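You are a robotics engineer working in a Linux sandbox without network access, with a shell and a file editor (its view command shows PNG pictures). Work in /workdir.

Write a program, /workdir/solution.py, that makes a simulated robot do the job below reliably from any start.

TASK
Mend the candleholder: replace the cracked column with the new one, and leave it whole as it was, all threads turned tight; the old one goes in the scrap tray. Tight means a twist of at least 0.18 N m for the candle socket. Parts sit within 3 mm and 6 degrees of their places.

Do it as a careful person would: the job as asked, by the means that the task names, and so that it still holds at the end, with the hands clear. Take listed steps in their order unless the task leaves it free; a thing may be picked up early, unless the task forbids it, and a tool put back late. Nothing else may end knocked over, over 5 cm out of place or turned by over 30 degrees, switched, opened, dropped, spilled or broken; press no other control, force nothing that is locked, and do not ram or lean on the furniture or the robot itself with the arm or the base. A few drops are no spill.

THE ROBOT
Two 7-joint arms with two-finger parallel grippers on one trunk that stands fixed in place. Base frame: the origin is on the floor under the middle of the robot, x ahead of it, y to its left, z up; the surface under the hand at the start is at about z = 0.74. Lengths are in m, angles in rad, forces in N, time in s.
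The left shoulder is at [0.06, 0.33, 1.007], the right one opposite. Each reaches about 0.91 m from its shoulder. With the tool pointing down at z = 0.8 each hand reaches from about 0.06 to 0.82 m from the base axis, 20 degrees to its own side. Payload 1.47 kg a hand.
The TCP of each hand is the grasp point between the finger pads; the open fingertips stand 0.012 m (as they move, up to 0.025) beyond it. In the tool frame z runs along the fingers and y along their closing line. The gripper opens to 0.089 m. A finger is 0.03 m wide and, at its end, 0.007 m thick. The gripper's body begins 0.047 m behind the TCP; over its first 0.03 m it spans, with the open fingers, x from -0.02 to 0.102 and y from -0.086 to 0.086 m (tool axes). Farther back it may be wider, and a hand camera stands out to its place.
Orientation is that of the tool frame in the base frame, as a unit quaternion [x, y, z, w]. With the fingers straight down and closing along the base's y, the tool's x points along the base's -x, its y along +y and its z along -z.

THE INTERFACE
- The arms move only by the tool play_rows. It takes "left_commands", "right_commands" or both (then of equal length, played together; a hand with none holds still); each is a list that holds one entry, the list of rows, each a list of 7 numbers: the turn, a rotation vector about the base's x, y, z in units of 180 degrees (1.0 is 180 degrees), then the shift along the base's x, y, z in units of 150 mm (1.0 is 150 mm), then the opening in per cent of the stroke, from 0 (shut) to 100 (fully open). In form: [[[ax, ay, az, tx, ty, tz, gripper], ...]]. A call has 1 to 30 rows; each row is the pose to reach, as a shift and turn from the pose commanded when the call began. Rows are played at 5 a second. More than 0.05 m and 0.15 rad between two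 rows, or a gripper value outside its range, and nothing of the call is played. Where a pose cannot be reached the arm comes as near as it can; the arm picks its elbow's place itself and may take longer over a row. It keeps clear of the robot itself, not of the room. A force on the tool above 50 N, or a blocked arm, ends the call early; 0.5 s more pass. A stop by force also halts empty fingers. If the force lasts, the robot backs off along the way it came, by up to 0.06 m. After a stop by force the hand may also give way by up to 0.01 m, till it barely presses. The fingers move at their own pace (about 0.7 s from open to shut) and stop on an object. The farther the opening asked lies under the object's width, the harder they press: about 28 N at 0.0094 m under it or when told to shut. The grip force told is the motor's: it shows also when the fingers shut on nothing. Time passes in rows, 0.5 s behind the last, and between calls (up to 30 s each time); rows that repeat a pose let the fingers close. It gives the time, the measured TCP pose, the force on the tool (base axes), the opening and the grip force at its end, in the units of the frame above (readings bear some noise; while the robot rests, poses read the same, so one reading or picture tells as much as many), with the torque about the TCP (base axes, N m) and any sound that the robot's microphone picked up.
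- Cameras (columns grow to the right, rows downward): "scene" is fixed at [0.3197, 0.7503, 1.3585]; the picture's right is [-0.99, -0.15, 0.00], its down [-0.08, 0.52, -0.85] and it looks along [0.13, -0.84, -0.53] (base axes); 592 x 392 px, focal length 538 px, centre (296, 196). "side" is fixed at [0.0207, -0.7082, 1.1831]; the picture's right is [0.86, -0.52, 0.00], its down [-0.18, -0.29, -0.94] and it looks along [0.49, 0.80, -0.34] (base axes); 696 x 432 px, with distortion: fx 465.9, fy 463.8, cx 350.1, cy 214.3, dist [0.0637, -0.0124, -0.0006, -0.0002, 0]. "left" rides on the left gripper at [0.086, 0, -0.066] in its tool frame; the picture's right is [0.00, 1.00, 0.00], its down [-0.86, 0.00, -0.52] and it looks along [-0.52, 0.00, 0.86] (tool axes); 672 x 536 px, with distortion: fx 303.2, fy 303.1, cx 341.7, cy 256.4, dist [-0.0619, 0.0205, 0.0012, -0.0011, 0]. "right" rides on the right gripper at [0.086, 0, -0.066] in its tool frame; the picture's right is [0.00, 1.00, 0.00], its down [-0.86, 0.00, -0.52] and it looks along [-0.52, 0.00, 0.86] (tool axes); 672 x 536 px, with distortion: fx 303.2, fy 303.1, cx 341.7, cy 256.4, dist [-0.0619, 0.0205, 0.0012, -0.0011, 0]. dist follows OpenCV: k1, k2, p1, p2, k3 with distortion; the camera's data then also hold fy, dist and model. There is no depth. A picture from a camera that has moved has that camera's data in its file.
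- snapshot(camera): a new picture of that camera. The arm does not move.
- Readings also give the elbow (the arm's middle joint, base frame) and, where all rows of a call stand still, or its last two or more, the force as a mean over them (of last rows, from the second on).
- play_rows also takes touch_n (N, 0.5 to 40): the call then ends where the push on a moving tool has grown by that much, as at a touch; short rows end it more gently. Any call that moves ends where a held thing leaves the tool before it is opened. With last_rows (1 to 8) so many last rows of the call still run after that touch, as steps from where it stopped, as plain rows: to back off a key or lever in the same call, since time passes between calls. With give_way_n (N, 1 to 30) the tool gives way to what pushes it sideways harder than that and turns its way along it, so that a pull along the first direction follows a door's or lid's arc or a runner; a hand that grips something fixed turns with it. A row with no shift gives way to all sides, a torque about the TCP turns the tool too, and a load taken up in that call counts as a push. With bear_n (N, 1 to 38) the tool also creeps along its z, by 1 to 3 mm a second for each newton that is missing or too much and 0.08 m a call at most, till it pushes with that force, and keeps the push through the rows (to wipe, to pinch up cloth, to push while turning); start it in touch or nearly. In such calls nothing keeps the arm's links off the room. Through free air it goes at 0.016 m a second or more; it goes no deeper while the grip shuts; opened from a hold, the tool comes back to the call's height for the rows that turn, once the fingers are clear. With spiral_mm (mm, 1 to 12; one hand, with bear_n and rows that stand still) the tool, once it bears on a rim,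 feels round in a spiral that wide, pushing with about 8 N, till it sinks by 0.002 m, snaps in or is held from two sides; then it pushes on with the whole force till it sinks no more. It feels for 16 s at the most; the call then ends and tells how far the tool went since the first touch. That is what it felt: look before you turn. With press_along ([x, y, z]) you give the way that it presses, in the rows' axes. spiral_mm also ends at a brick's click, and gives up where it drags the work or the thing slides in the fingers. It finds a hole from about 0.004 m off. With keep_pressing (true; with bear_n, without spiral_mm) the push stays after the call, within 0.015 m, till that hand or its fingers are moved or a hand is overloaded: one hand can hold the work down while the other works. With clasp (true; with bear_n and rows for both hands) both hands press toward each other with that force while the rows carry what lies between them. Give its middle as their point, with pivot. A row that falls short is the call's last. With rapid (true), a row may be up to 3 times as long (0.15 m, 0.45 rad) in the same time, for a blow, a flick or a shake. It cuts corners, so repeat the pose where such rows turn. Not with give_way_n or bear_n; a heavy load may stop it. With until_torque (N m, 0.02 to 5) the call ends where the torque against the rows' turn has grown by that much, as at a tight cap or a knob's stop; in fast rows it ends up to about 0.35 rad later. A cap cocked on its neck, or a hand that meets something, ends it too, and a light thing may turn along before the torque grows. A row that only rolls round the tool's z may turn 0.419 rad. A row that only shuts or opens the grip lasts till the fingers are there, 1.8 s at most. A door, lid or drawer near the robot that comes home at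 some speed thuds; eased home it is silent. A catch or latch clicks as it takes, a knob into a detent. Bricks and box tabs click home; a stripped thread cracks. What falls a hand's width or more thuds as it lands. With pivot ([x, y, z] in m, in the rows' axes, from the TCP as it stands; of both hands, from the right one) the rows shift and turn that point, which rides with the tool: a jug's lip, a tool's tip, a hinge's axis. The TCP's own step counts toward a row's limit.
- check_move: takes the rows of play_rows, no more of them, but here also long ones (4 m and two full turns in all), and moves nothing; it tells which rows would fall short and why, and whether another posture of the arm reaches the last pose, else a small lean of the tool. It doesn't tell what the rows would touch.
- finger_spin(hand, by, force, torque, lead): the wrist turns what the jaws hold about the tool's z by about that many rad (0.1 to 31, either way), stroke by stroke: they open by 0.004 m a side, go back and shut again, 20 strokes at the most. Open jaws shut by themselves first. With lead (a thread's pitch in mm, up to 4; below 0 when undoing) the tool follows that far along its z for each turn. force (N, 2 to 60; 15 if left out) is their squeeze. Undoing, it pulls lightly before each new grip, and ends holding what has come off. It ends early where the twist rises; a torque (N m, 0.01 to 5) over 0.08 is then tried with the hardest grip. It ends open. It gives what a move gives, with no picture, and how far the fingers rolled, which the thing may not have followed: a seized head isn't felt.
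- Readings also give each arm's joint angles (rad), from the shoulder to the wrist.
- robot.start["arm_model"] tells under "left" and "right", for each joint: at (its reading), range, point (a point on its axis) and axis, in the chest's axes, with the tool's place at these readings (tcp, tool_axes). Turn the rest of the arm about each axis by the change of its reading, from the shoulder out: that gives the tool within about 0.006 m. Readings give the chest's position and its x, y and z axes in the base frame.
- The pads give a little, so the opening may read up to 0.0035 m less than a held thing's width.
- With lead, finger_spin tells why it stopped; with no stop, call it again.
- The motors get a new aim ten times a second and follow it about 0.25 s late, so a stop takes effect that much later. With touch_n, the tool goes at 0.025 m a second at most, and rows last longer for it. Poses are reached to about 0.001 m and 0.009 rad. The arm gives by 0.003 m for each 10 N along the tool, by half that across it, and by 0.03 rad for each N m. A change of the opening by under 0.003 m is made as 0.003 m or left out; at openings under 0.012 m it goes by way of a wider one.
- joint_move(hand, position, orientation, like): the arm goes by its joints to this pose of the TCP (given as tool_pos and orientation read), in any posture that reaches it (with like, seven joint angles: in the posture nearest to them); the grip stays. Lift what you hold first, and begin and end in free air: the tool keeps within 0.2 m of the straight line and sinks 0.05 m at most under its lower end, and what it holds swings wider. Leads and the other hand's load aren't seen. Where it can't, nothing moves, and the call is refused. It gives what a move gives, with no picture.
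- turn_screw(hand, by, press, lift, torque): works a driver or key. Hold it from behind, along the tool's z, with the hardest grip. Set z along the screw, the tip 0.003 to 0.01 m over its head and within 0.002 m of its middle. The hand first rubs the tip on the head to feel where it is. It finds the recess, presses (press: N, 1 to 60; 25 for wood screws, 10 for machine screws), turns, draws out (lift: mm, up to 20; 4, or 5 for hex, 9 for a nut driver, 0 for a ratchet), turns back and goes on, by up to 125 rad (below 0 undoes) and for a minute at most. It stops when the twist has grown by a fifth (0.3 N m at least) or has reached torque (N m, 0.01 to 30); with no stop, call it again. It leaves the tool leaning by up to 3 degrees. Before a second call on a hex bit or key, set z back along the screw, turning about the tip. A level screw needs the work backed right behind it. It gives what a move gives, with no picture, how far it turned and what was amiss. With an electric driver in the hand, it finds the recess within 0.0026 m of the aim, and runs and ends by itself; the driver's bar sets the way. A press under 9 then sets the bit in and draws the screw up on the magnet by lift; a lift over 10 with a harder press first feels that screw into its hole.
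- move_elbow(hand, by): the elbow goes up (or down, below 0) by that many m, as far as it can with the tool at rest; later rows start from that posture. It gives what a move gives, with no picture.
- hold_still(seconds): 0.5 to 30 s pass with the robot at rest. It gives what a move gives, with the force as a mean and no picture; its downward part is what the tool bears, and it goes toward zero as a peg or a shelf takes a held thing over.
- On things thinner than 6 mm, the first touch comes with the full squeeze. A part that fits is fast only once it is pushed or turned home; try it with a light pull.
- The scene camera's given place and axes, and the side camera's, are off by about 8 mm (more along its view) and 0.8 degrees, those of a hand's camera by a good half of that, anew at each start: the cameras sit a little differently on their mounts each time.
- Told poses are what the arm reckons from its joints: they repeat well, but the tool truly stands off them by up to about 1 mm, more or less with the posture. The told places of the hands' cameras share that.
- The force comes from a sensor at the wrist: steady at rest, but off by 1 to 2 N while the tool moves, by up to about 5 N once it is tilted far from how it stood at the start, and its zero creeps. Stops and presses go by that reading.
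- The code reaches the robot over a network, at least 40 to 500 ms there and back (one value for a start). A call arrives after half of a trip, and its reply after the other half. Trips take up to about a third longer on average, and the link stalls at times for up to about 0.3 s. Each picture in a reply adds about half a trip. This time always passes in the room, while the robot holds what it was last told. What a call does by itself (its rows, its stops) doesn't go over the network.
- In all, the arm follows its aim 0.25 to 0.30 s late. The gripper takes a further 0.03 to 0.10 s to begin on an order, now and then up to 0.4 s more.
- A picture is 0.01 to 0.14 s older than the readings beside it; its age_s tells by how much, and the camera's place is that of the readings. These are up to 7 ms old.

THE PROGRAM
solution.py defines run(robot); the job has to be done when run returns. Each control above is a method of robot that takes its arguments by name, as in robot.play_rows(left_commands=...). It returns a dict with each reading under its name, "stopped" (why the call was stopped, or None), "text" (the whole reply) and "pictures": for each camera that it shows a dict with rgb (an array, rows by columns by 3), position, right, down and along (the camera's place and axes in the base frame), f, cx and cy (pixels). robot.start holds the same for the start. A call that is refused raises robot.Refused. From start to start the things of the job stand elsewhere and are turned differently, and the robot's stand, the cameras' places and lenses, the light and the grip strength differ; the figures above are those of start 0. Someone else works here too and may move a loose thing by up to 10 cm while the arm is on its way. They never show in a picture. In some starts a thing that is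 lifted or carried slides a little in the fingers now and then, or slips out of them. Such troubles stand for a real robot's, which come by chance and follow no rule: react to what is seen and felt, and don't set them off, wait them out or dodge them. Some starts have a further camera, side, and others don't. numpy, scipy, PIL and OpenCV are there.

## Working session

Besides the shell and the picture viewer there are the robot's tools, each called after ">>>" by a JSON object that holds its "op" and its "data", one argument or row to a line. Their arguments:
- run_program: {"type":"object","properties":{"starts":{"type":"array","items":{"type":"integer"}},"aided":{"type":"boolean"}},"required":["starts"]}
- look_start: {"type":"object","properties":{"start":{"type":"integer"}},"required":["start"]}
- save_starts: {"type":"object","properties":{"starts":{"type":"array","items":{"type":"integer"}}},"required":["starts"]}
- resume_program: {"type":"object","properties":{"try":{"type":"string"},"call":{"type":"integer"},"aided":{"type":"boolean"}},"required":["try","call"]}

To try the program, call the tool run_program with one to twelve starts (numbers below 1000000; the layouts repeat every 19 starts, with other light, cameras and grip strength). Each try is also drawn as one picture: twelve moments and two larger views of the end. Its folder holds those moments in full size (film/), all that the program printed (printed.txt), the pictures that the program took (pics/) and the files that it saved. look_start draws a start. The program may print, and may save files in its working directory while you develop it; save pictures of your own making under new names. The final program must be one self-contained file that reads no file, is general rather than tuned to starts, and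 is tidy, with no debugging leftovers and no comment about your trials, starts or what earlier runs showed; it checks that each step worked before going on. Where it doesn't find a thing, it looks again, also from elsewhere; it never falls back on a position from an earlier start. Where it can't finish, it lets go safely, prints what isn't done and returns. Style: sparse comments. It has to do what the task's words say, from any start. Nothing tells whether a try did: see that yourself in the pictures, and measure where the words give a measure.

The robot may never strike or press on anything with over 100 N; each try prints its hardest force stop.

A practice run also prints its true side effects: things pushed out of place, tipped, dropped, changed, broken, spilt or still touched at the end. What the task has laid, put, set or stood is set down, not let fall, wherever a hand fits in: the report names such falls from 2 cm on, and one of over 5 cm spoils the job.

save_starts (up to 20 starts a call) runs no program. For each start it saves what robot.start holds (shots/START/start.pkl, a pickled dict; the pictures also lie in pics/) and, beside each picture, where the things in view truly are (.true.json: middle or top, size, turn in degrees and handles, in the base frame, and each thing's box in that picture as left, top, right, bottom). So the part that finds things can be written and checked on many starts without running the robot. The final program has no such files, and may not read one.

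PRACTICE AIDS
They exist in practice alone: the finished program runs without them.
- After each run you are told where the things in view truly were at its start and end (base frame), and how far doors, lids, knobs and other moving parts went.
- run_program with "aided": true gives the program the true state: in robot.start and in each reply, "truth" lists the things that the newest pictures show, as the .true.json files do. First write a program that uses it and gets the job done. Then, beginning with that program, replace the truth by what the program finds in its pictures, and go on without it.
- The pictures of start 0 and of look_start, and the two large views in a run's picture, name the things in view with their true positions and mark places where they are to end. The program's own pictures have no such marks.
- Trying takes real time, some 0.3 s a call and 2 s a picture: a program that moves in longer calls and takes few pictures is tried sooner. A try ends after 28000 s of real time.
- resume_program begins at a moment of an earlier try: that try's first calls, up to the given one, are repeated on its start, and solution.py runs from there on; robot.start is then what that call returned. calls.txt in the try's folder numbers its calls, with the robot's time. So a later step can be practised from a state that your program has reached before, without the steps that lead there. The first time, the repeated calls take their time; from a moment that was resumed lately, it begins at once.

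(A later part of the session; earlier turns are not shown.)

```bash
cd /workdir && cat src/e_bench.py
```

```text
class Bench:
    """What is known of the table and the things on it, and how a hand moves and looks among them."""

    def __init__(self, robot):
        self.left, self.right = Arm(robot, 'left'), Arm(robot, 'right')
        self.foot = Foot('marble foot', FOOT, (0.3, 0.8))
        self.rod = Solid('rod', ROD, seat=20)
        self.old = Part('cracked column', COLUMN, (0.45, 1.6), seat=28, hold=42, waist=28, gap=85, slack=20)
        self.new = Part('new column', COLUMN, (0.2, 0.5), seat=28, hold=42, waist=28, gap=85, slack=20)
        self.gallery = Part('gallery', GALLERY, (0.6, 4), seat=98, hold=24, waist=8, gap=85, slack=8, mark=(2, 4.5))
        self.socket = Part('candle socket', SOCKET, (0.5, 4), seat=102, hold=44, waist=28, gap=50, slack=2.5)
        self.candle = Part('candle', CANDLE, (0.7, 1.7), seat=119, hold=52, waist=32, gap=50, slack=10, mark=(64, 1))
        self.chimney = Part('chimney', CHIMNEY, (0.06, 0.3), seat=102, hold=103, waist=100, gap=89, slack=7)
        self.stack = [self.old, self.gallery, self.socket, self.candle, self.chimney]
        self.loose, self.felt_for, self.failed = {}, set(), []
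        self.screwed = True
        self.tray = None
        self.bare = np.zeros(GRID.shape[:2], bool)
        self.room, self.clutter = np.zeros(GRID.shape[:2]), np.zeros((0, 3))

    def holder(self):
        return envelope('candleholder', [self.foot, self.rod] + self.stack).at(self.foot.base)

    def on_foot(self):
        return [thing.at(level(self.foot.base, thing.seat)) for thing in [self.rod] + self.stack]

    def things(self, *but):
        loose = [thing for part, thing in self.loose.items() if part not in but]
        return loose if self.foot in but else loose + [self.holder()]

    def floor(self, xy):
        return TRAY_FLOOR if distance(xy, self.tray[0]) < TRAY_HALF else TABLE

    def obstacles(self, *but):
        angles = np.arange(0, 2 * np.pi, 0.15)
        rim = heading(angles + self.tray[1]) * TRAY_HALF / np.abs(heading(angles)).max(1)[:, None]
        points = [thing.hoops().reshape(-1, 3) for thing in self.things(*but)]
        return np.vstack(points + [self.clutter, level(self.tray[0], TRAY_RIM) + rim])

    def chart(self, views):
        """Notes where the table is bare; the rest, but for the robot's own side, counts as rising steeply."""
        for view in views:
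            px = view.project(level(GRID, TABLE))
            self.bare |= view.shows(px) & (np.abs(lookup(view.tint, px)) < 0.7 * PLAIN)
        for thing in self.things():
            self.bare |= distance(GRID, thing.middle) < thing.radius + 0.03
        self.bare |= distance(GRID, self.tray[0]) < 1.7 * TRAY_HALF
        unknown = ndimage.binary_opening(~self.bare, np.ones((5, 5)))
        unknown[[0, -1]] = unknown[:, [0, -1]] = True
        self.room = CELL * ndimage.distance_transform_edt(~unknown)
        unknown &= GRID[..., 0] > 0.3
        tops = TABLE + np.minimum(0.01 + 2.5 * CELL * ndimage.distance_transform_edt(unknown), 0.27)
        self.clutter = np.dstack([GRID, tops])[::3, ::3][unknown[::3, ::3]]

    def free_spots(self, arms, room):
        """Places where these arms can set a part down and take it again, the roomy ones next to the holder first."""
        spots = GRID[::4, ::4].reshape(-1, 2)
        open_table = self.room[::4, ::4].ravel()
        gaps = [open_table + 0.025, distance(spots, self.tray[0]) - 0.065]
        for thing in self.things():
            gaps.append(distance(spots, thing.middle) - max(thing.radius, np.sin(thing.tilt) * thing.height / 2))
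        cost = distance(spots, self.foot.base) + 10 * np.maximum(room - np.min(gaps, 0), 0)
        cost += 30 * np.maximum(0.08 - open_table, 0)
        for arm in arms:
            cost += 10 * (np.abs(distance(spots, arm.shoulder) - 0.44) > 0.19)
        return spots[np.argsort(cost)]

    @staticmethod
    def headroom(arm, pose, obstacles, margin, opening):
        """How high the TCP must be, in an otherwise like pose, for the hand and its load to clear the obstacles."""
        boxes = BODY + [np.vstack([box, box * [1, -1, 1]]) for box in hand_boxes(opening)[:3]]
        if arm.load:
            boxes.append(np.vstack([*arm.load.hoops(), [0, 0, arm.load.height + 0.005]]))
        near = obstacles[distance(obstacles, pose) < 0.17 + 0.25 * abs(pose[4])]
        axes, height = facing(*pose[3:]).as_matrix(), 0.0
        for box in boxes:
            bounds = np.array([box.min(0) - margin, box.max(0) + margin])
            crossings = (bounds[:, None] - level(near - pose[:3], 0) @ axes) / (axes[2] + 1e-9)
            under, over = crossings.min(0).max(1), crossings.max(0).min(1)
            height = (near[:, 2] - under)[under < over].max(initial=height)
        return height

    def choose(self, arm, options, *but):
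        """The first option, of poses and opening, that leaves the hand room, or else the least cramped one.
        Gives its first pose, its opening and the height that it lacks."""
        obstacles, best = self.obstacles(*but), (None, None, np.inf)
        options = [option for option in options if all(abs(arm.wrist_at(pose, pose[3])) < 2.6 for pose in option[0])]
        for margin, (poses, opening) in itertools.product((0.022, 0.01, 0.002), options):
            lack = max(self.headroom(arm, pose, obstacles, margin, opening) - pose[2] for pose in poses)
            lack += sum(np.all(np.abs(wrap(poses[0] - pose)) < [0.02, 0.02, 1, 0.3, 0.2]) for pose in self.failed)
            if lack < best[2]:
                best = poses[0], opening, max(lack, 0)
            if lack < 0:
                break
        return best

    def choose_yaw(self, arm, place, *but, among=None):
        options = [([np.array([*place, yaw, 0])], arm.width) for yaw in (arm.yaws() if among is None else among)]
        return self.choose(arm, options, *but)[0][3]

    def travel(self, arm, place, yaw):
        """Takes the hand, upright, to the place or over it, no higher than the things on the way ask for."""
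        goal = np.array([*place, arm.unwound(place, yaw), 0])
        length = distance(place, arm.place)
        path = np.linspace(arm.pose, goal, int(max(length / 0.02, *np.abs(goal - arm.pose)[3:] / 0.12)) + 2)
        obstacles = self.obstacles()
        needs = np.array([self.headroom(arm, pose, obstacles, 0.02, arm.width) for pose in path])
        run = np.linspace(0, length, len(path))
        path[:, 2] = np.maximum(path[:, 2], (needs - 1.5 * np.abs(run - run[:, None])).max(1))
        path[1:-1, 2] = ndimage.maximum_filter1d(path[:, 2], 3)[1:-1]
        goal[2] = max(goal[2], self.headroom(arm, goal, obstacles, 0.002, arm.width))
        if arm.follow([*path, goal]) or distance(arm.place, place) > 0.025:
            raise Mishap('the hand did not get there')

    def tip(self, arm, pitch):
        """Pitches the hand, at a height where it and its load can swing."""
        if pitch != arm.lean:
            poses, obstacles = np.linspace(arm.pose, [*arm.pose[:4], pitch], 6), self.obstacles()
            needs = [self.headroom(arm, pose, obstacles, 0.008, arm.width) for pose in poses]
            poses[:, 2] = max(*needs, arm.place[2], TABLE + 0.03 + (arm.hang if arm.load else 0))
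            arm.follow([poses[0], poses[-1]])

    @staticmethod
    def overfly(arm, place, yaw):
        """Goes high over everything to the place."""
        height = 1.03 + (arm.hang if arm.load else 0.02)
        arm.follow([np.array([*level(arm.place, max(arm.place[2], height)), arm.yaw, 0]),
                    np.array([*level(place, max(place[2], height)), arm.unwound(place, yaw), 0])])

    def rest(self, arm):
        self.overfly(arm, np.array([0.25, 0.42 * arm.sense, 1.12]), arm.sense * np.pi / 2)

    def look_outs(self, arm):
        """Views of the whole table, one after the other."""
        for x, y, yaw in [(0.5, 0.2, np.pi), (0.42, -0.05, np.pi), (0.42, 0, 4.5), (0.42, 0.1, 0.4), (0.42, 0.4, 1.9)]:
            self.overfly(arm, np.array([x, y * arm.sense, 1.12]), yaw * arm.sense)
            yield arm.look([arm.held] if arm.load else [])

    def circle(self, arm, thing, count):
        """Views of the thing from above it, with the wrist turned by even steps."""
        obstacles = self.obstacles()
        height = max(self.headroom(arm, np.array([*thing.middle, yaw, 0]), obstacles, 0.018, arm.width) for yaw in arm.yaws())
        wrists = np.linspace(2.1, -2.1, 3) if count == 3 else np.pi + np.clip(
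            arm.wrist_at(thing.middle, arm.sense * np.pi / 2), -2.4, -0.7) - np.array([0, np.pi])
        self.travel(arm, level(thing.middle, max(height, thing.top + 0.045)), arm.yaw_for(thing.middle, wrists[0]))
        views = [arm.look()]
        for wrist in wrists[1:]:
            arm.roll_to(wrist)
            views.append(arm.look())
        return views

    def survey(self):
        """Finds the holder, the new column and the tray, and measures the left camera on the holder's foot."""
        self.rest(self.right)
        holder = envelope('candleholder', [self.foot, self.rod] + self.stack)
        for _ in range(3):
            best, views = {holder: (None, 0.6), self.new: (None, 0.75)}, []
            for view in self.look_outs(self.left):
                views.append(view)
                self.tray = search_tray(view) or self.tray
                for thing in best:
                    best[thing] = max(best[thing], search([view], thing, (0.45, 0.1), 0.6), key=lambda found: found[1])
                if len(views) > 1 and self.tray and all(found for found, _ in best.values()):
                    break
            else:
                continue
            self.foot.base, self.loose[self.new] = best[holder][0].base, best[self.new][0]
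            self.chart(views)
            if self.measure_foot(views + self.circle(self.left, self.holder(), 3)):
                return
        raise Stuck('the candleholder, the new column and the tray were not all made out')

    def measure_foot(self, views):
        foot = self.left.camera.calibrate(views, self.foot, self.on_foot())
        if foot:
            self.foot.base = foot.base
            self.chart(views)
        return foot is not None

    def sight_holder(self):
        """Hovers over the holder and measures its foot; gives its top part as it sits there, if that is seen."""
        for _ in range(3):
            views = self.circle(self.left, self.holder(), 2)
            if self.measure_foot(views):
                return self.seated(views)
            self.find_holder(views)
        raise Mishap('the candleholder could not be measured')

    def seated(self, views):
        """The top part of the stack as the views show it, straight or cocked, or None."""
        part = self.stack.pop()
        for view in views:
            view.screen(self.things())
        self.stack.append(part)
        cocked = [UP + lean * heading(angle) for lean in (0.2, 0.45) for angle in np.arange(0, 6.2, np.pi / 4)]

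        def merit(guess):
            return agreement(views, guess, 0.2)

        for axes, freedom, enough in ([UP], 0.1 * SLIDING, 0.55), ([UP] + cocked, ROCKING, 0.47):
            guesses = [part.at(level(self.foot.base, part.seat + rise), axis) for rise in (0, THREAD) for axis in axes]
            best = max((fit(views, guess, freedom) for guess in sorted(guesses, key=merit)[-4:]), key=merit)
            if merit(best) > enough:
                return best
        return None

    def check_foot(self, view):
        """Measures the foot anew in one view, and tells whether it is still about there."""
        view.screen(self.on_foot() + ([self.left.held] if self.left.load else []))
        foot = fit([view], self.foot)
        points, edge, normal = view.edges(foot, 2)
        sharp = np.abs(((edge - view.project(points)) * normal).sum(1)) < 0.8
        if sharp.sum() < max(30, 0.6 * view.shows(view.outline(foot)[1]).sum()):
            return False
        self.foot.base = foot.base
        return True

    def find_holder(self, views):
        for view in itertools.chain(views, self.look_outs(self.left)):
            view.screen([self.left.held] if self.left.load else [])
            found, score = search([view], self.holder(), self.foot.base, 0.18)
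            if score > 0.6:
                self.foot.base = found.base
                return
        raise Stuck('the candleholder is not to be seen')

    def find_tray(self, arm, view):
        view.screen([arm.held] + self.things())
        for view in itertools.chain([view], self.look_outs(arm)):
            tray = search_tray(view)
            if tray:
                self.tray = tray
                return
        raise Stuck('the tray is not to be seen')

    def find(self, arm, part, near):
        """Looks for a part that is not where it was: back on the holder, or anywhere on the table."""
        def nearby():
            for yaw in 0.5 * np.pi, 1.5 * np.pi, np.pi:
                self.overfly(arm, level(near + unit(arm.shoulder - near) * max(distance(near, arm.shoulder) - 0.55, 0), 0), yaw)
                yield arm.look()

        arm.go(level(arm.place, max(arm.place[2], 1.0)))
        arm.jaws(STROKE)
        over_holder = arm is self.left and distance(near, self.foot.base) < 0.04
        if over_holder:
            self.stack.append(part)
            if self.sight_holder():
                return
            self.stack.pop()
        views, again = itertools.tee(itertools.chain(nearby(), self.look_outs(arm)))
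        # first only against the bare table, then also on its edge or before something pale
        strict = copy.copy(part)
        strict.backdrop = PLAIN
        for sought, enough, batch in (strict, 0.7, views), (part, 0.5, again):
            for view in batch:
                view.screen(self.things())
                thing, score = search([view], sought, near, 0.7, part.attitudes())
                if score > enough and any(a.reaches(thing.middle) for a in (self.left, self.right)):
                    if self.identify(arm, part, thing):
                        return
        if not over_holder or part in self.felt_for:
            raise Stuck(f'the {part.name} is not to be seen within reach')
        self.felt_for.add(part)
        self.stack.append(part)

    def identify(self, arm, part, thing):
        """Makes out from close by how the part rests; one beyond reach is left to the other arm."""
        self.loose[part] = thing
        if not arm.reaches(thing.middle):
            return True
        views = self.circle(arm, thing, 3)
        for view in views:
            view.screen(self.things(part))
        thing, score = search(views, part, thing.middle, 0.05, part.attitudes(), self.floor(thing.middle))
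        del self.loose[part]
        if score > 0.6:
            self.loose[part] = right_way_round(views, thing)
        return part in self.loose
```

```bash
cd /workdir && cat src/f_job.py src/z_debug.py; cat x5.py; cat lg1.sh lg.sh ed.py
```

```text
class Job(Bench):
    """The steps of the repair."""

    def __init__(self, robot):
        super().__init__(robot)
        self.arm = self.left
        self.steps = [(f'take off the {part.name}', part, self.park) for part in self.stack[:0:-1]]
        self.steps.append(('put the cracked column in the tray', self.old, self.discard))
        self.steps += [(f'fit the {part.name}', part, self.assemble) for part in [self.new] + self.stack[1:]]

    def mend(self):
        self.survey()
        while self.steps:
            self.handle(*self.steps[0][1:])
            self.steps.pop(0)

    def handle(self, part, deliver):
        """Takes the part from wherever it is and delivers it, going on from what is found after each mishap."""
        for _ in range(24):
            try:
                if self.arm.load:
                    self.park(part)
                elif part not in self.stack and part not in self.loose:
                    self.find(self.arm, part, self.arm.place[:2])
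                elif self.fetch(part, deliver):
                    return deliver(part)
            except Mishap as mishap:
                print(f'Trouble with the {part.name}: {mishap}.')
        raise Stuck(f'too many mishaps with the {part.name}')

    def fetch(self, part, deliver):
        """Takes the part in hand, and tells whether it can be delivered so or has to be set down first."""
        needed = self.right if deliver == self.discard and not self.left.reaches(self.tray_spot(self.left)) else self.left
        if part in self.stack:
            self.use(self.left)
            self.take_off(part)
        else:
            arms = [arm for arm in (needed, self.left, self.right) if arm.reaches(self.loose[part].middle)]
            if not arms:
                raise Stuck(f'the {part.name} is out of reach')
            self.use(arms[0], part)
            neighbour = self.in_the_way(part)
            if neighbour:
                self.handle(neighbour, self.park)
                return False
            self.pick(part)
        ready = self.arm.load.landing_pitch() == 0 if deliver == self.discard else self.arm.load.tilt > 3
        return deliver == self.park or self.arm is needed and ready

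    def use(self, arm, part=None):
        """Changes to this arm; its camera is measured on the part before its first use."""
        if arm is not self.arm:
            self.rest(self.arm)
            self.arm = arm
        elif arm.bent:
            self.rest(arm)
            with contextlib.suppress(arm.robot.Refused):
                arm.unbend()
        if not arm.camera.sets:
            views = list(itertools.islice(self.look_outs(arm), 2))
            thing, score = search(views[:1], part, self.loose[part].middle, 0.15, [self.loose[part].axis])
            self.loose[part] = thing if score > 0.6 else self.loose[part]
            thing = arm.camera.calibrate(views + self.circle(arm, self.loose[part], 3), self.loose[part], [])
            if not thing:
                del self.loose[part]
                raise Mishap('it is not where it was')
            self.loose[part] = thing

    def grasp(self, part, thing):
        arm = self.arm
        arm.jaws(0)
        if not 0.6 * part.radius < arm.width / 2 < (part.radius + 0.003 if thing.upright else STROKE):
            arm.release()
            raise Mishap('the fingers did not close on it')
        load = arm.in_hand(thing)
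        axis = unit(load.axis * ([1, 0, 1] if abs(load.axis[1]) < 0.7 else [0, 1, 0]))
        arm.load = load.at(load.middle * [1, 0, 1] - axis * load.height / 2, axis)

    def inspect(self):
        """Measures how the load sits in the fingers, and tells whether that is as it was taken."""
        arm = self.arm
        view, axes = arm.look(self.things()), arm.turn.as_matrix().T
        freedom = np.vstack([np.hstack([0.001 * axes, 0 * axes]), np.r_[0, 0, 0, 0.02 * axes[1]]])
        found = fit([view], arm.held, freedom, (3, 2, 2))
        if view.agreement(found, 0.25) < 0.25 or np.linalg.norm(found.base - arm.held.base) > 0.003:
            return False
        arm.load = arm.in_hand(found)
        return True

    def take_off(self, part):
        arm = self.left
        arm.jaws(part.gap)
        seen, yaws = self.sight_holder(), None
        if not seen or seen.tilt > 0.1:
            arm.jaws(part.gap + 0.025)
        if seen and seen.tilt > 0.1:
            # fingers that close along its lean set it straight
            yaws = bearing(seen.axis) + np.array([np.pi / 2, -np.pi / 2])
        place = level(self.foot.base, part.seat + part.hold)
        self.travel(arm, level(place, arm.place[2]), self.choose_yaw(arm, place, self.foot, among=yaws))
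        if not self.reach_down(place) or not self.check_foot(arm.look()):
            arm.shift(UP * 0.07)
            raise Mishap('the candleholder is not where it was')
        arm.settle(level(self.foot.base, place[2]))
        rise = 0 if part is not self.socket else self.unscrew() if self.screwed else THREAD
        self.stack.remove(part)
        self.grasp(part, part.at(level(self.foot.base, part.seat + rise)))
        self.draw_off(part)

    def reach_down(self, place):
        """Goes gently to the place, and tells whether nothing was in the way."""
        return not self.arm.go(place, 0.005, touch_n=5) or self.arm.place[2] < place[2] + 0.003

    def draw_off(self, part):
        """Lifts the load straight up, clear of the holder; if it won't come, puts it back."""
        arm, top = self.left, self.holder().top
        for _ in range(3):
            if not arm.shift(UP * (top + 0.022 + arm.hang - arm.place[2]), 0.005, touch_n=6):
                return
            if arm.held.bottom < top:
                break
        arm.shift(UP * (part.seat - 0.01 - arm.held.bottom), 0.004, touch_n=7)
        arm.release()
        self.screwed |= part is self.socket
        raise Mishap('it did not come off cleanly')

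    def regrip(self, wrist, rise):
        """A new grip on the socket, which stands so much over its seat; gives the force on the open hand."""
        arm = self.left
        arm.jaws(0.042)
        arm.roll_to(wrist)
        if not self.check_foot(arm.look()):
            arm.shift(UP * 0.06)
            raise Mishap('the candleholder is not where it was')
        arm.settle(level(self.foot.base, self.socket.seat + self.socket.hold + np.clip(rise, 0.001, THREAD)))
        unloaded = arm.force
        arm.jaws(0)
        return unloaded

    def unscrew(self):
        """Turns the socket until it lifts without the holder's weight; gives its height over the seat."""
        arm, turned = self.left, 0.0
        for stroke in range(12):
            unloaded = self.regrip(-SWEEP / 2, turned * LEAD)
            if stroke == 0:
                # a firm push keeps the foot from turning while the thread is still tight
                arm.roll(0.8, 0.1, bear_n=12)
            jammed = arm.roll(SWEEP / 2 - arm.wrist, 0.35, bear_n=2, until_torque=0.15)
            turned += arm.wrist + SWEEP / 2
            if jammed or turned * LEAD > THREAD:
                place = arm.place
                stopped = arm.go(place + UP * 0.005, pace=0.001, touch_n=10)
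                if not stopped and unloaded - arm.force < 2.5:
                    self.screwed = False
                    return THREAD + arm.place[2] - place[2]
                arm.go(place, pace=0.002)
        raise Stuck('the candle socket does not come off')

    def screw_on(self):
        arm, self.screwed = self.left, True
        turned = min(0.9, arm.wrist + 2.6)
        arm.roll(-turned, bear_n=4)
        for _ in range(10):
            self.regrip(SWEEP / 2, THREAD - turned * LEAD)
            slack = arm.torque
            stopped = arm.roll(-SWEEP, 0.25, bear_n=10, until_torque=0.15)
            turned += SWEEP / 2 - arm.wrist
            if stopped and turned * LEAD < 0.7 * THREAD and arm.torque - slack > 0.1:
                break
            if stopped and self.tighten(slack):
                return
        arm.release()
        raise Mishap('its thread does not run home')

    def tighten(self, slack):
        """Turns on in small steps until the twist is well over what is asked, or grows no more."""
        arm, twists = self.left, [0.0]
        while len(twists) < 16 and arm.wrist > -2.8 and twists[-1] < 0.3:
            arm.roll(-0.07, 0.04, bear_n=8, keep_pressing=True)
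            twists.append(arm.torque - max(slack, 0))
            if max(twists[:-2], default=0) > max(TIGHT, *twists[-2:]):
                break
        print(f'The candle socket took a twist of {max(twists):.2f} N m.')
        return max(twists) > TIGHT

    def grip(self, part, *but):
        """The pose and opening to take a loose part with, if possible so as to stand it up, and the room they lack."""
        thing, best = self.loose[part], (None, None, np.inf)
        if abs(thing.axis[2]) > 0.5:
            ways = [(yaw, part.gap) for yaw in self.arm.yaws()]
            turning = ways if thing.axis[2] < 0 else []
        else:
            turns = np.radians([180, 0, 165, -165, 15, -15, 90, -90, 150, -150, 30, -30])
            widths = thing.height * np.abs(np.sin(turns)) + 2 * thing.radius * np.abs(np.cos(turns))
            ways = [(bearing(thing.axis) + turn, min(width + 0.025, STROKE))
                    for turn, width in zip(turns, widths) if width < STROKE - 0.012]
            turning = ways[:1]
        groups = [(LEAN, turning)] * (part is not self.old) + [(pitch, ways) for pitch in (0, LEAN, -LEAN, -1.5 * LEAN)]
        for pitch, group in groups:
            if best[2] > 0:
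                options = [([np.array([*thing.grip_place(yaw, pitch), yaw, pitch])], opening) for yaw, opening in group]
                best = min(best, self.choose(self.arm, options, part, *but), key=lambda choice: choice[2])
        return best

    def in_the_way(self, part):
        """A standing part that has to go before the hand can get at this one, or None."""
        if self.grip(part)[2] == 0:
            return None
        standing = [other for other, thing in self.loose.items() if thing.upright and other not in (part, self.old)]
        return next((other for other in standing if self.grip(part, other)[2] == 0), None)

    @staticmethod
    def refind(view, thing):
        for radius, enough in (0.04, 0.5), (0.15, 0.7):
            found, score = search([view], thing, thing.middle, radius, [thing.axis], thing.bottom)
            if score > enough:
                return found
        return None

    def sight_part(self, part):
        """Hovers over the part, turned and opened so as to take it, and measures its place; gives the pitch."""
        arm = self.arm
        arm.jaws(part.gap)
        for _ in range(4):
            thing = self.loose[part]
            pose, opening, _ = self.grip(part)
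            self.travel(arm, level(pose, thing.top + 0.045), pose[3])
            view = arm.look(self.things(part))
            found = self.refind(view, thing) if view.shows(view.outline(thing)[1]).mean() > 0.5 else thing
            if not found:
                break
            self.loose[part] = found
            if distance(found.middle, thing.middle) < 0.012:
                if abs(opening - arm.width) > 0.004:
                    arm.jaws(opening)
                return pose[4]
            if not arm.reaches(found.middle):
                raise Mishap('it has been moved out of reach')
        del self.loose[part]
        raise Mishap('it is not where it was')

    def pick(self, part):
        """Takes the part from the table."""
        arm = self.arm
        self.tip(arm, self.sight_part(part))
        thing = self.loose[part]
        arm.go(level(thing.grip_place(arm.yaw, arm.lean), arm.place[2]))
        there = self.reach_down(thing.grip_place(arm.yaw, arm.lean))
        if there and not arm.lean:
            view = arm.look(self.things(part))
            thing = fit([view], thing)
            there = view.agreement(thing, 1) > 0.27
        if not there:
            self.failed.append(arm.pose)
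            arm.shift(UP * 0.07)
            raise Mishap('the fingers did not get round it')
        del self.loose[part]
        arm.settle(thing.grip_place(arm.yaw, arm.lean))
        self.grasp(part, thing)
        arm.shift(UP * 0.03, 0.01)
        self.tip(arm, 0.0)

    def carry(self, xy, yaw=None):
        """Brings the load a little over the floor, with the hand so turned that it can go on down."""
        arm, floor = self.arm, self.floor(xy)
        if yaw is None:
            yaw = self.choose_yaw(arm, level(xy, floor + arm.drop))
        self.travel(arm, level(xy, (TABLE if floor == TABLE else TRAY_RIM) + 0.024 + arm.hang), yaw)

    def set_down(self, xy, pitch=0.0):
        """Sets the load on the floor by touch and lets go; gives it as it should rest there."""
        arm, floor = self.arm, self.floor(xy)
        self.tip(arm, pitch)
        if not pitch and distance(xy, arm.held.middle) > 0.006:
            arm.go(arm.place + level(xy - arm.held.middle[:2], 0))
        if not arm.shift(UP * (floor - 0.02 - arm.held.bottom), 0.004, touch_n=3):
            raise Mishap('it did not touch down')
        if arm.held.bottom > floor + (0.02 if pitch else 0.01) and self.inspect():
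            self.room[distance(GRID, xy) < 0.1] = 0
            arm.shift(UP * 0.03)
            raise Mishap('something is in its way')
        held = arm.held
        arm.release()
        if pitch:
            arm.go(level(arm.place, max(arm.place[2], held.top + 0.06)))
            self.tip(arm, 0.0)
        return held.resting(held.middle, max(held.attitudes(), key=lambda axis: axis @ held.axis), floor)

    def leave(self, part, thing):
        """Checks that the part rests where it was put."""
        view = self.arm.look(self.things())
        found, score = search([view], part, thing.middle, 0.04, [thing.axis], thing.bottom)
        if score > 0.7 and thing.upright and right_way_round([view], found).upright:
            self.loose[part] = found
        elif not self.identify(self.arm, part, found if score > 0.7 else thing):
            raise Mishap('it does not rest where it was put')

    def turning_spot(self, arms, pitch):
        """Where, and how turned, the hand can land a fallen part, leaning across the line from its shoulder."""
        arm, load = self.arm, self.arm.load
        spots = self.free_spots(arms, 0.15)
        options = []
        for xy in spots[np.abs(distance(spots, arm.shoulder) - 0.49) < 0.07][:160]:
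            for yaw in arm.yaw_for(xy, np.array([SIDEWAYS, -SIDEWAYS])):
                now, next_grip = (yaw + np.arctan2(load.axis[1], load.axis[0]), pitch), (yaw, LEAN)
                stands = facing(*now).apply(load.axis)[2] > 0.9
                leans = [now] if stands else [now, next_grip]
                options.append(([np.array([*xy, TABLE + 0.02, *lean]) for lean in leans], arm.width + 0.02))
        pose = self.choose(arm, options)[0]
        return pose[:2], pose[3]

    def park(self, part):
        """Sets the load down in the open: upright if the grip allows, else lying so that the next grip will."""
        arm, load = self.arm, self.arm.load
        arms = [self.left, self.right] if arm is self.right or part is self.old else [self.left]
        pitch = load.landing_pitch()
        if load.tilt > 3:
            spot, yaw = self.free_spots(arms, 0.115)[0], None
        else:
            spot, yaw = self.turning_spot(arms, pitch)
        self.carry(spot, yaw)
        self.leave(part, self.set_down(spot, pitch))

    def tray_spot(self, arm):
        """The tray's middle, or a place a little nearer if that is far."""
        middle = self.tray[0]
        return middle + unit(arm.shoulder - middle) * np.clip(distance(middle, arm.shoulder) - REACH + 0.02, 0, 0.018)

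    def discard(self, part):
        arm = self.arm
        for _ in range(4):
            spot = self.tray_spot(arm)
            if not arm.reaches(spot):
                raise Mishap('the tray is out of reach')
            self.carry(spot)
            self.find_tray(arm, arm.look())
            if distance(self.tray_spot(arm), arm.place) < 0.015:
                self.leave(part, self.set_down(self.tray_spot(arm)))
                if distance(self.loose[part].middle, self.tray[0]) < TRAY_HALF:
                    return
                break
        raise Mishap('it is not in the tray')

    def assemble(self, part):
        """Lowers the load onto the holder and feels that it is home."""
        arm = self.left
        home, top = part.seat + (THREAD if part is self.socket else 0), self.holder().top
        if not self.inspect():
            raise Mishap('it has slid in the fingers')
        for _ in range(4):
            yaw = self.choose_yaw(arm, level(self.foot.base, home + arm.drop), self.foot)
            self.travel(arm, level(self.foot.base, top + 0.022 + arm.hang), yaw)
            view = arm.look()
            if self.check_foot(view):
                break
            self.find_holder([view])
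        else:
            raise Mishap('the candleholder is not where it was')
        start = arm.place + level(self.foot.base, top + 0.004) - arm.held.base
        arm.settle(level(start, arm.place[2]))
        if not arm.go(start, 0.005, touch_n=5):
            arm.settle(start)
        if not self.push_home(home):
            self.draw_off(part)
            raise Mishap('it does not go home')
        arm.load = None
        self.stack.append(part)
        if part is self.socket:
            self.screw_on()
        arm.release()
        seen = self.seated([arm.look()])
        if not seen or seen.tilt > 0.1:
            seen = self.sight_holder()
        if not seen or seen.tilt > 0.1:
            raise Mishap('it does not sit straight')

    def push_home(self, home):
        """Lowers the load till it bears, feeling for the hole if it stops on a rim; tells whether it is home."""
        arm = self.left
        for feel in False, True:
            if feel:
                arm.play(np.zeros((5, 6)), bear_n=8, spiral_mm=4)
                if abs(arm.held.base[2] - home) < 0.002:
                    return True
            bears = arm.shift(UP * (home - 0.006 - arm.held.base[2]), 0.004, touch_n=7)
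            if not bears or arm.held.base[2] < home + arm.load.slack:
                return bears
        return False

    def finish(self):
        """Sets down whatever is still held and takes the hand clear."""
        arm = self.arm
        if arm.load:
            try:
                self.park(arm.load)
            except (Mishap, Stuck):
                if arm.load:
                    arm.shift(UP * (TABLE - 0.02 - arm.held.bottom), 0.005, touch_n=3)
        if arm.grip == 0:
            arm.release()
        self.rest(arm)


def run(robot):
    job = Job(robot)
    try:
        job.mend()
        print('The candleholder is mended.')
    except (Stuck, Mishap, robot.Refused) as reason:
        print(f'Stopped: {reason}. Not done:', '; '.join(step[0] for step in job.steps))
    try:
        job.finish()
    except (Mishap, robot.Refused) as reason:
        print(f'The hand could not be taken clear: {reason}.')


# ---- development logging only ----
import builtins, pickle, sys, traceback, time
np.set_printoptions(precision=2, suppress=True, linewidth=200)
_f = open('log.txt', 'w')
_S = dict(t=0, n=0, calls=0, T={}, last={}, job=None, ref=None)
_N = {'cracked column': 'cracked column', 'new column': 'new column', 'gallery': 'brass gallery', 'candle socket': 'candle socket', 'candle': 'beeswax stub', 'chimney': 'glass chimney'}
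def log(*a): builtins.print('%d %.1f' % (_S['calls'], _S['t']), *a, file=_f, flush=True)
def print(*a):
    log('PRINT', *a)
    if not str(a[0]).startswith('Trouble'): builtins.print(str(a[0])[:90])
def _where():
    return [f.name for f in traceback.extract_stack() if f.name not in ('call', '_where', '<lambda>', 'play', 'follow', 'look', 'run', '_run', 'mend', 'handle', 'wrapped') and 'solution' in f.filename]
class _Robot:
    def __init__(s, r):
        s.r = r; s.start = r.start; s.Refused = r.Refused; _S['last'] = dict(r.start)
        _S['T'] = {t['name']: t for t in r.start.get('truth', []) if 'centre' in t}
    def __getattr__(s, name):
        def call(**k):
            _S['calls'] += 1
            try: r = getattr(s.r, name)(**k)
            except s.r.Refused as e:
                log('REFUSED', name, e, _where()); raise
            _S['last'].update(r); _S['t'] = r.get('t', _S['t']); job = _S['job']; L = _S['last']
            side = 'right' if 'right_commands' in k or k.get('camera') == 'right' else 'left'
            arm = getattr(job, side) if job else None
            p = np.array(L[side + '_tool_pos']); R = Rot.from_quat(L[side + '_orientation'])
            held = _N[arm.load.name] if arm and arm.load else None
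            for t in r.get('truth', []):
                n = t['name']
                if 'centre' not in t: continue
                c = np.array(t['centre'])
                if n == held:
                    rel = R.inv().apply(c - p); ref = _S['ref']
                    if ref is None or ref[2] != n or np.linalg.norm(rel - ref[0]) > 0.0022 or abs(t['tilt'] - ref[1]) > 2:
                        log('  HELD' if ref is None or ref[2] != n else '  SLID', n, np.round(rel * 1e3, 1), 'tilt', t['tilt'], 'w', L[side + '_gripper_width'], 'z', p[2], _where()); _S['ref'] = (rel, t['tilt'], n)
                elif n in _S['T'] and np.linalg.norm(c - _S['T'][n]['centre']) > 0.0035:
                    log('  MOVED', n, _S['T'][n]['centre'], '->', t['centre'], t['yaw'], 'tilt', t['tilt'], 'hand', p.tolist(), _where())
                _S['T'][n] = t
            if not held: _S['ref'] = None
            if name == 'snapshot':
                d = dict(r['pictures'][k['camera']]); d['truth'] = r.get('truth'); d['read'] = {a: b for a, b in L.items() if a.startswith(('left_', 'right_'))}
                d['mount'] = arm.camera.mount.tolist(); d['load'] = arm.load and (arm.load.name, arm.load.base.tolist(), arm.load.axis.tolist())
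                d['rgb'] = cv2.imencode('.png', np.asarray(d['rgb']))[1].tobytes()
                pickle.dump(d, open('snap_%03d_%s_%s.pkl' % (_S['n'], side, '-'.join(_where()[-2:])), 'wb')); _S['n'] += 1
            elif name == 'play_rows':
                ex = [l for l in r['text'].split('\n') if not l.startswith(('left_', 'right_', 'chest', 't:', 'taken')) and 'joints allow' not in l and 'as much as' not in l and 'torque grew' not in l]
                opts = {a: b for a, b in k.items() if 'commands' not in a}
                if ex: log('  TEXT', ex, _where())
                if opts: log('   .', opts, bool(r['stopped']), p.tolist(), 'F', L[side + '_ft_force'], 'Tz', L[side + '_ft_torque'][2], 'w', L[side + '_gripper_width'], 'j7', L[side + '_joint angles'][6], 'footyaw', _S['T'].get('marble foot', {}).get('yaw'), _where())
                if (L[side + '_elbow'][2] < 1.05 or abs(L[side + '_joint angles'][6]) > 2.95) and 'travel' in _where(): log('  POSTURE', L[side + '_elbow'], L[side + '_joint angles'], _where())
            return r
        return call
def _trace(cls, name, after):
    f = getattr(cls, name)
    def wrapped(self, *a, **k):
        r = f(self, *a, **k); after(self, r, *a); return r
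    setattr(cls, name, wrapped)
def _err(thing, name):
    t = _S['T'].get(name)
    return np.round((thing.middle - t['centre'])[:3] * 1e3, 1) if t else None
_trace(Job, '__init__', lambda s, r, *a: _S.update(job=s))
_trace(Camera, 'calibrate', lambda s, r, *a: log('  cal', s.mount[:3] * 1e3, np.degrees(s.mount[3:]), r and _err(r, 'marble foot')))
_trace(Bench, 'check_foot', lambda s, r, *a: log('  foot', r, s.foot.base[:2] * 1e3, _err(s.foot, 'marble foot')))
_trace(Job, 'inspect', lambda s, r: log('  insp', s.arm.load.name, r, s.arm.load.base * 1e3, 'lean %.1f' % np.degrees(s.arm.load.axis[0]), 'err', _err(s.arm.held, _N[s.arm.load.name]), _S['n'] - 1))
_trace(Bench, 'identify', lambda s, r, arm, part, t: log('  ident', part.name, r, r and (s.loose[part].middle, s.loose[part].axis, _err(s.loose[part], _N[part.name])), 'true tilt', _S['T'].get(_N[part.name], {}).get('tilt'), _S['n'] - 1))
_trace(Bench, 'find', lambda s, r, arm, part, n: log('  found', part.name, 'on seat' if part in s.stack else 'loose'))
_trace(Bench, 'seated', lambda s, r, v: (not r or r.tilt > 0) and log('  SEATED', s.stack[-1].name, r and (r.middle, np.degrees(r.tilt)), len(v), _S['n'] - 1))
_trace(Job, 'handle', lambda s, r, part, d: log('DONE', d.__name__, part.name))
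_run = run
def run(robot):
    t0 = time.process_time()
    try: (experiment if 'experiment' in globals() else _run)(_Robot(robot))
    except Exception:
        log(traceback.format_exc()); builtins.print(traceback.format_exc()[-900:])
    builtins.print('t', _S['t'], 'calls', _S['calls'], 'pics', _S['n'], 'cpu', round(time.process_time() - t0))
_trace(Arm, 'unbend', lambda s, r: log('  POSTURE unbent', _S['last']['left_joint angles']))
_rng = None; _done = set()
_assemble = Job.assemble
def assemble(self, part):
    global _rng
    if _rng is None: _rng = np.random.default_rng(int(np.asarray(self.left.robot.start['pictures']['left']['rgb'])[:9, :9].sum()))
    if part in _done: return _assemble(self, part)
    _done.add(part); arm = self.left
    while True:
        xy = self.foot.base[:2] + _rng.uniform(0.085, 0.2) * heading(_rng.uniform(0, 6.28))[:2]
        if 0.3 < distance(xy, arm.shoulder) < 0.6 and lookup(self.room, (xy - GRID[0, 0])[::-1] / CELL) > 0.07 and distance(xy, self.tray[0]) > 0.11 and all(distance(xy, t.middle) > 0.07 for t in self.loose.values()): break
    yaw = arm.yaw_for(xy, _rng.choice([-1, 1]) * _rng.uniform(1.0, 1.9))
    self.travel(arm, level(xy, TABLE + 0.03 + arm.hang), yaw); self.tip(arm, -_rng.uniform(0.8, 1.1))
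    arm.load = None; arm.jaws(arm.width + 0.015); arm.play(np.zeros((8, 6)))
    t = _S['T'][_N[part.name]]
    log('DROP', part.name, np.round(arm.place, 3).tolist(), '->', t['centre'], 'tilt', t['tilt'], 'off foot %.3f' % distance(t['centre'], self.foot.base))
    raise Mishap('tumbled')
Job.assemble = assemble
_trace(Bench, 'choose', lambda s, r, arm, o, *b: r[0] is not None and (r[0][4] and not r[2] or r[2] and 'grip' not in _where()) and 'in_the_way' not in _where() and log('  CHOSE', r[0], 'j7 %.1f' % arm.wrist_at(r[0], r[0][3]), r[1:], _where()[-2:]))
_trace(Job, 'set_down', lambda s, r, xy, p=0: p and log('  PUT', r.name, 'pitch %.2f' % p, r.axis, _S['T'][_N[r.name]]['tilt'], _S['last']['left_elbow']))
#!/bin/bash
# lg1.sh RUN START [lines] [width] [pattern]
grep -E "${5:-SLID|CHOSE|PUT|Traceback|SEATED|DROP|PRINT|MOVED|TEXT|POSTURE|ident|REFUSED|Error|insp .* False|foot False}" runs/$1_start$2/log.txt | grep -v -E "MOVED candle socket.*'unscrew'|is mended|tumbled|SLID.*'tip'|MOVED.*\['assemble'(, 'jaws')?\]|thud" | sed -e "s/; the commanded pose is now the measured one//" -e "s/'//g" -e 's/array//g' -e 's/np.float64//g' -e 's/00000000000[0-9]*//g' -e 's/  */ /g' | cut -c1-${4:-160} | head -${3:-40}
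#!/bin/bash
# lg.sh RUN : events of all starts of a run
for d in runs/$1_*; do echo "== $d $(tail -1 $d/printed.txt)"; grep -E 'SLID|CHOSE|PUT|Traceback|SEATED|DROP|PRINT|MOVED|TEXT|POSTURE|ident|found|REFUSED|Error|insp \S+( \S+)? False|foot False' $d/log.txt | grep -v -E "MOVED candle socket.*'unscrew'|is mended" | sed -e "s/; the commanded pose is now the measured one//" -e "s/'//g" -e 's/  */ /g' | cut -c1-${2:-190}; done
def sub(f,a,b,n=1):
    f='src/'+f; s=open(f).read(); assert s.count(a)>=1,(f,a); open(f,'w').write(s.replace(a,b) if n==0 else s.replace(a,b,n))
def between(f,a,b,new):
    f='src/'+f; s=open(f).read(); i=s.index(a); j=s.index(b,i) if b else len(s); open(f,'w').write(s[:i]+new+s[j:])
```

```bash
cd /workdir && cat t34.py; cat dv.py; grep -n -E "DROP|did not get round|touch_n': 5|ident" runs/025_start45/log.txt | tail -40 | sed -e "s/'//g" -e 's/  */ /g' | cut -c1-230; ls runs/025_start45 | grep snap | sed -n 115,135p
```

```text
from dv import *
ims=[]
def show(run,n,k):
    v=ld(f'runs/{run}/snap_{n:03d}_*'); J=job(v); part=getattr(J,k); t=v.T.get(NAMES[k])
    v.screen([x for x in J.things() if x.name!=part.name])
    g,s=search([v],part,t['centre'] if t else v.p,.04,part.attitudes()); print(run,n,v.tag,v.p,round(s,2))
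    ims.append(draw(v,[g] if g else [J.holder()],crop=1,size=380))
for a in sys.argv[1:]:
    r,n,k=a.split(','); show(r,int(n),k)
tile(ims,4)
v=ld('runs/024_start43/snap_057_*'); J=job(v); g=J.loose.pop(J.gallery); v.screen(J.things()); f=fit([v],g); print(v.agreement(f,1),v.agreement(f,.2),v.shows(v.outline(f)[1]).mean())
import glob,pickle,sys,time,types
_src=''.join(open(f'src/{f}.py').read() for f in ('a_head','b_things','c_view','d_arm','e_bench','f_job'))
exec(_src)
np.set_printoptions(precision=2,suppress=True,linewidth=200)
NAMES=dict(chimney='glass chimney',candle='beeswax stub',socket='candle socket',gallery='brass gallery',old='cracked column',new='new column',foot='marble foot',tray='scrap tray')
KEY={'chimney':'chimney','candle':'candle','candle socket':'socket','gallery':'gallery','cracked column':'old','new column':'new'}
def ld(f,mount=None):
    if '*' in f: f=glob.glob(f)[0]
    d=pickle.load(open(f,'rb')); s='left' if '_left_' in f else 'right'; rd=d['read']
    if isinstance(d['rgb'],bytes): d['rgb']=cv2.imdecode(np.frombuffer(d['rgb'],np.uint8),1)
    R=Rot.from_quat(rd[s+'_orientation']);p=np.array(rd[s+'_tool_pos'])
    v=View(d,np.array(d.get('mount',np.zeros(6))) if mount is None else mount,[R.apply(b)+p for b in hand_boxes(rd[s+'_gripper_width'])])
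    v.screen([]);v.tag=f.split(s+'_')[1][:-4];v.T={t['name']:t for t in d['truth'] or []};v.R,v.p,v.w,v.rgb=R,p,rd[s+'_gripper_width'],d['rgb'];v.file=f;v.load=d.get('load');v.rd=rd;v.side=s;v.mount=d.get('mount')
    return v
def job(v):
    """a Job set up from the truth of a snapshot"""
    J=Job(types.SimpleNamespace(start=v.rd)); J.arm=getattr(J,v.side); J.arm.look=lambda screens=():(v.screen(screens),v)[1]
    J.stack=[]; J.foot.base=level(np.array(v.T['marble foot']['centre']),TABLE) if 'marble foot' in v.T else np.array([0,0,TABLE])
    held=v.load and KEY[v.load[0]]
    for k in ('old','new','gallery','socket','candle','chimney'):
        if NAMES[k] in v.T and k!=held:
            t=true(v,k,J)
            if distance(t.base,J.foot.base)<0.01: J.stack.append(getattr(J,k))
            else: J.loose[getattr(J,k)]=t
    if held: J.arm.load=J.arm.taken=getattr(J,held).at(v.load[1],v.load[2])
    return J
def true(v,k,J):
    t=v.T[NAMES[k]]; return getattr(J,k).at([*t['centre'][:2],t['foot_top_z'][0]])
def draw(v,things,crop=None,size=300,note=''):
    im=v.rgb[:,:,::-1].copy(); im[v.open==0]//=2
    pxs=[v.outline(t)[1] for t in things]
    if crop is None: a=np.vstack(pxs); c=(a.max(0)+a.min(0))/2;s=size/(np.ptp(a,axis=0).max()+30)
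    else: c=np.array([336,268]);s=size/672
    im=cv2.warpAffine(im,np.array([[s,0,size/2-s*c[0]],[0,s,size/2-s*c[1]]]),(size,size),flags=cv2.INTER_CUBIC)
    for px,col in zip(pxs,[(0,0,255),(0,255,0),(255,255,0)]*3):
        for p in px: cv2.circle(im,tuple(np.round((p-c)*s+size/2).astype(int).tolist()),1,col,-1)
    cv2.putText(im,v.file.split('/')[1][-6:]+' '+v.file.split('snap_')[1][:3]+' '+note,(3,15),0,.5,(0,255,255),1)
    return im
def tile(ims,cols=6,name='v/s.jpg'):
    ims=list(ims)
    while len(ims)%cols: ims.append(ims[0]*0)
    cv2.imwrite(name,np.vstack([np.hstack(ims[i:i+cols]) for i in range(0,len(ims),cols)]),[1,90])
208:617 1206.6 . {touch_n: 5} True [0.4235, 0.2406, 0.8803] F [0.1, 0.9, 0.0] Tz 0.01 w 0.0888 j7 0.908 footyaw -76.0 [fetch, pick, reach_down, go]
209:618 1207.9 PRINT Trouble with the chimney: the fingers did not get round it.
211:627 1227.8 . {touch_n: 5} True [0.4237, 0.2405, 0.8807] F [0.8, 0.4, 0.0] Tz -0.05 w 0.0888 j7 -2.173 footyaw -76.0 [fetch, pick, reach_down, go]
212:628 1229.1 PRINT Trouble with the chimney: the fingers did not get round it.
213:634 1240.8 . {touch_n: 5} True [0.424, 0.2412, 0.86] F [0.1, 1.4, 0.5] Tz -0.03 w 0.0888 j7 -2.454 footyaw -76.0 [fetch, pick, reach_down, go]
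214:635 1242.0 PRINT Trouble with the chimney: the fingers did not get round it.
216:644 1264.4 . {touch_n: 5} False [0.4241, 0.2327, 0.7874] F [0.9, 1.6, -0.1] Tz 0.08 w 0.0888 j7 1.442 footyaw -76.0 [fetch, pick, reach_down, go]
217:645 1265.7 . {touch_n: 5} True [0.4232, 0.2322, 0.7837] F [1.2, 1.2, 0.3] Tz 0.13 w 0.0888 j7 1.452 footyaw -76.0 [fetch, pick, reach_down, go]
218:646 1266.9 PRINT Trouble with the chimney: the fingers did not get round it.
219:653 1285.4 . {touch_n: 5} False [0.4251, 0.2353, 0.7837] F [1.3, 1.1, 0.0] Tz 0.1 w 0.0888 j7 -0.564 footyaw -76.0 [fetch, pick, reach_down, go]
220:654 1286.6 . {touch_n: 5} True [0.4248, 0.2369, 0.7801] F [0.5, 1.0, 1.0] Tz 0.05 w 0.0888 j7 -0.553 footyaw -76.0 [fetch, pick, reach_down, go]
221:655 1287.8 PRINT Trouble with the chimney: the fingers did not get round it.
222:662 1306.2 . {touch_n: 5} False [0.4236, 0.2368, 0.7842] F [1.3, 1.0, -0.6] Tz 0.09 w 0.0888 j7 2.688 footyaw -76.0 [fetch, pick, reach_down, go]
223:663 1307.6 . {touch_n: 5} True [0.4239, 0.2364, 0.7799] F [0.1, 0.8, 1.2] Tz 0.06 w 0.0888 j7 2.714 footyaw -76.0 [fetch, pick, reach_down, go]
224:664 1308.8 PRINT Trouble with the chimney: the fingers did not get round it.
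225:669 1317.8 . {touch_n: 5} True [0.424, 0.2376, 0.827] F [0.0, 0.7, 1.0] Tz -0.01 w 0.0888 j7 1.637 footyaw -76.0 [fetch, pick, reach_down, go]
226:670 1319.1 PRINT Trouble with the chimney: the fingers did not get round it.
227:676 1333.0 . {touch_n: 5} True [0.4242, 0.238, 0.8281] F [0.6, 0.9, -0.2] Tz 0.01 w 0.0888 j7 -1.459 footyaw -76.0 [fetch, pick, reach_down, go]
228:677 1334.2 PRINT Trouble with the chimney: the fingers did not get round it.
229:684 1348.7 . {touch_n: 5} True [0.4247, 0.2382, 0.8834] F [0.1, 0.8, 0.7] Tz -0.01 w 0.0888 j7 0.969 footyaw -76.0 [fetch, pick, reach_down, go]
230:685 1349.9 PRINT Trouble with the chimney: the fingers did not get round it.
231:692 1364.4 . {touch_n: 5} True [0.4247, 0.2402, 0.8816] F [0.8, 1.0, -0.1] Tz -0.06 w 0.0888 j7 -2.155 footyaw -76.0 [fetch, pick, reach_down, go]
232:693 1365.6 PRINT Trouble with the chimney: the fingers did not get round it.
233:699 1376.6 . {touch_n: 5} True [0.4237, 0.2407, 0.8601] F [0.5, 1.4, 0.2] Tz -0.04 w 0.0888 j7 -2.454 footyaw -76.0 [fetch, pick, reach_down, go]
234:700 1377.9 PRINT Trouble with the chimney: the fingers did not get round it.
236:709 1400.3 . {touch_n: 5} False [0.4238, 0.234, 0.7835] F [1.3, 1.2, 1.2] Tz 0.14 w 0.0888 j7 1.457 footyaw -76.0 [fetch, pick, reach_down, go]
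237:710 1401.5 . {touch_n: 5} True [0.4238, 0.2341, 0.7834] F [0.9, 1.6, 0.3] Tz 0.1 w 0.0888 j7 1.447 footyaw -76.0 [fetch, pick, reach_down, go]
238:711 1402.8 PRINT Trouble with the chimney: the fingers did not get round it.
239:718 1420.9 . {touch_n: 5} False [0.4245, 0.2355, 0.7833] F [1.2, 1.4, -0.3] Tz 0.09 w 0.0888 j7 -0.557 footyaw -76.0 [fetch, pick, reach_down, go]
240:719 1422.1 . {touch_n: 5} True [0.4249, 0.2369, 0.7804] F [0.5, 1.2, 0.3] Tz 0.05 w 0.0888 j7 -0.55 footyaw -76.0 [fetch, pick, reach_down, go]
241:720 1423.4 PRINT Trouble with the chimney: the fingers did not get round it.
242:727 1441.5 . {touch_n: 5} False [0.423, 0.2362, 0.7841] F [1.1, 1.5, -0.4] Tz 0.09 w 0.0888 j7 2.688 footyaw -76.0 [fetch, pick, reach_down, go]
243:728 1442.9 . {touch_n: 5} True [0.4247, 0.2365, 0.7799] F [-0.1, 1.4, 1.1] Tz 0.02 w 0.0888 j7 2.707 footyaw -76.0 [fetch, pick, reach_down, go]
244:729 1444.1 PRINT Trouble with the chimney: the fingers did not get round it.
245:734 1453.2 . {touch_n: 5} True [0.4241, 0.2363, 0.8267] F [0.3, 1.0, 0.5] Tz -0.01 w 0.0888 j7 1.644 footyaw -76.0 [fetch, pick, reach_down, go]
246:735 1454.5 PRINT Trouble with the chimney: the fingers did not get round it.
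247:741 1468.6 . {touch_n: 5} True [0.424, 0.2383, 0.8279] F [0.5, 1.1, 0.2] Tz 0.01 w 0.0888 j7 -1.45 footyaw -76.0 [fetch, pick, reach_down, go]
248:742 1469.8 PRINT Trouble with the chimney: the fingers did not get round it.
249:749 1484.6 . {touch_n: 5} True [0.4249, 0.2411, 0.8799] F [0.4, 1.0, -0.1] Tz -0.01 w 0.0888 j7 0.955 footyaw -76.0 [fetch, pick, reach_down, go]
250:750 1485.8 PRINT Trouble with the chimney: the fingers did not get round it.
snap_114_left_assemble-assemble.pkl
snap_115_left_pick-sight_part.pkl
snap_116_left_fetch-pick.pkl
snap_117_left_find-nearby.pkl
snap_118_left_identify-circle.pkl
snap_119_left_identify-circle.pkl
snap_120_left_identify-circle.pkl
snap_121_left_pick-sight_part.pkl
snap_122_left_pick-sight_part.pkl
snap_123_left_pick-sight_part.pkl
snap_124_left_pick-sight_part.pkl
snap_125_left_pick-sight_part.pkl
snap_126_left_pick-sight_part.pkl
snap_127_left_pick-sight_part.pkl
snap_128_left_pick-sight_part.pkl
snap_129_left_pick-sight_part.pkl
snap_130_left_pick-sight_part.pkl
snap_131_left_pick-sight_part.pkl
snap_132_left_pick-sight_part.pkl
snap_133_left_pick-sight_part.pkl
snap_134_left_pick-sight_part.pkl
```

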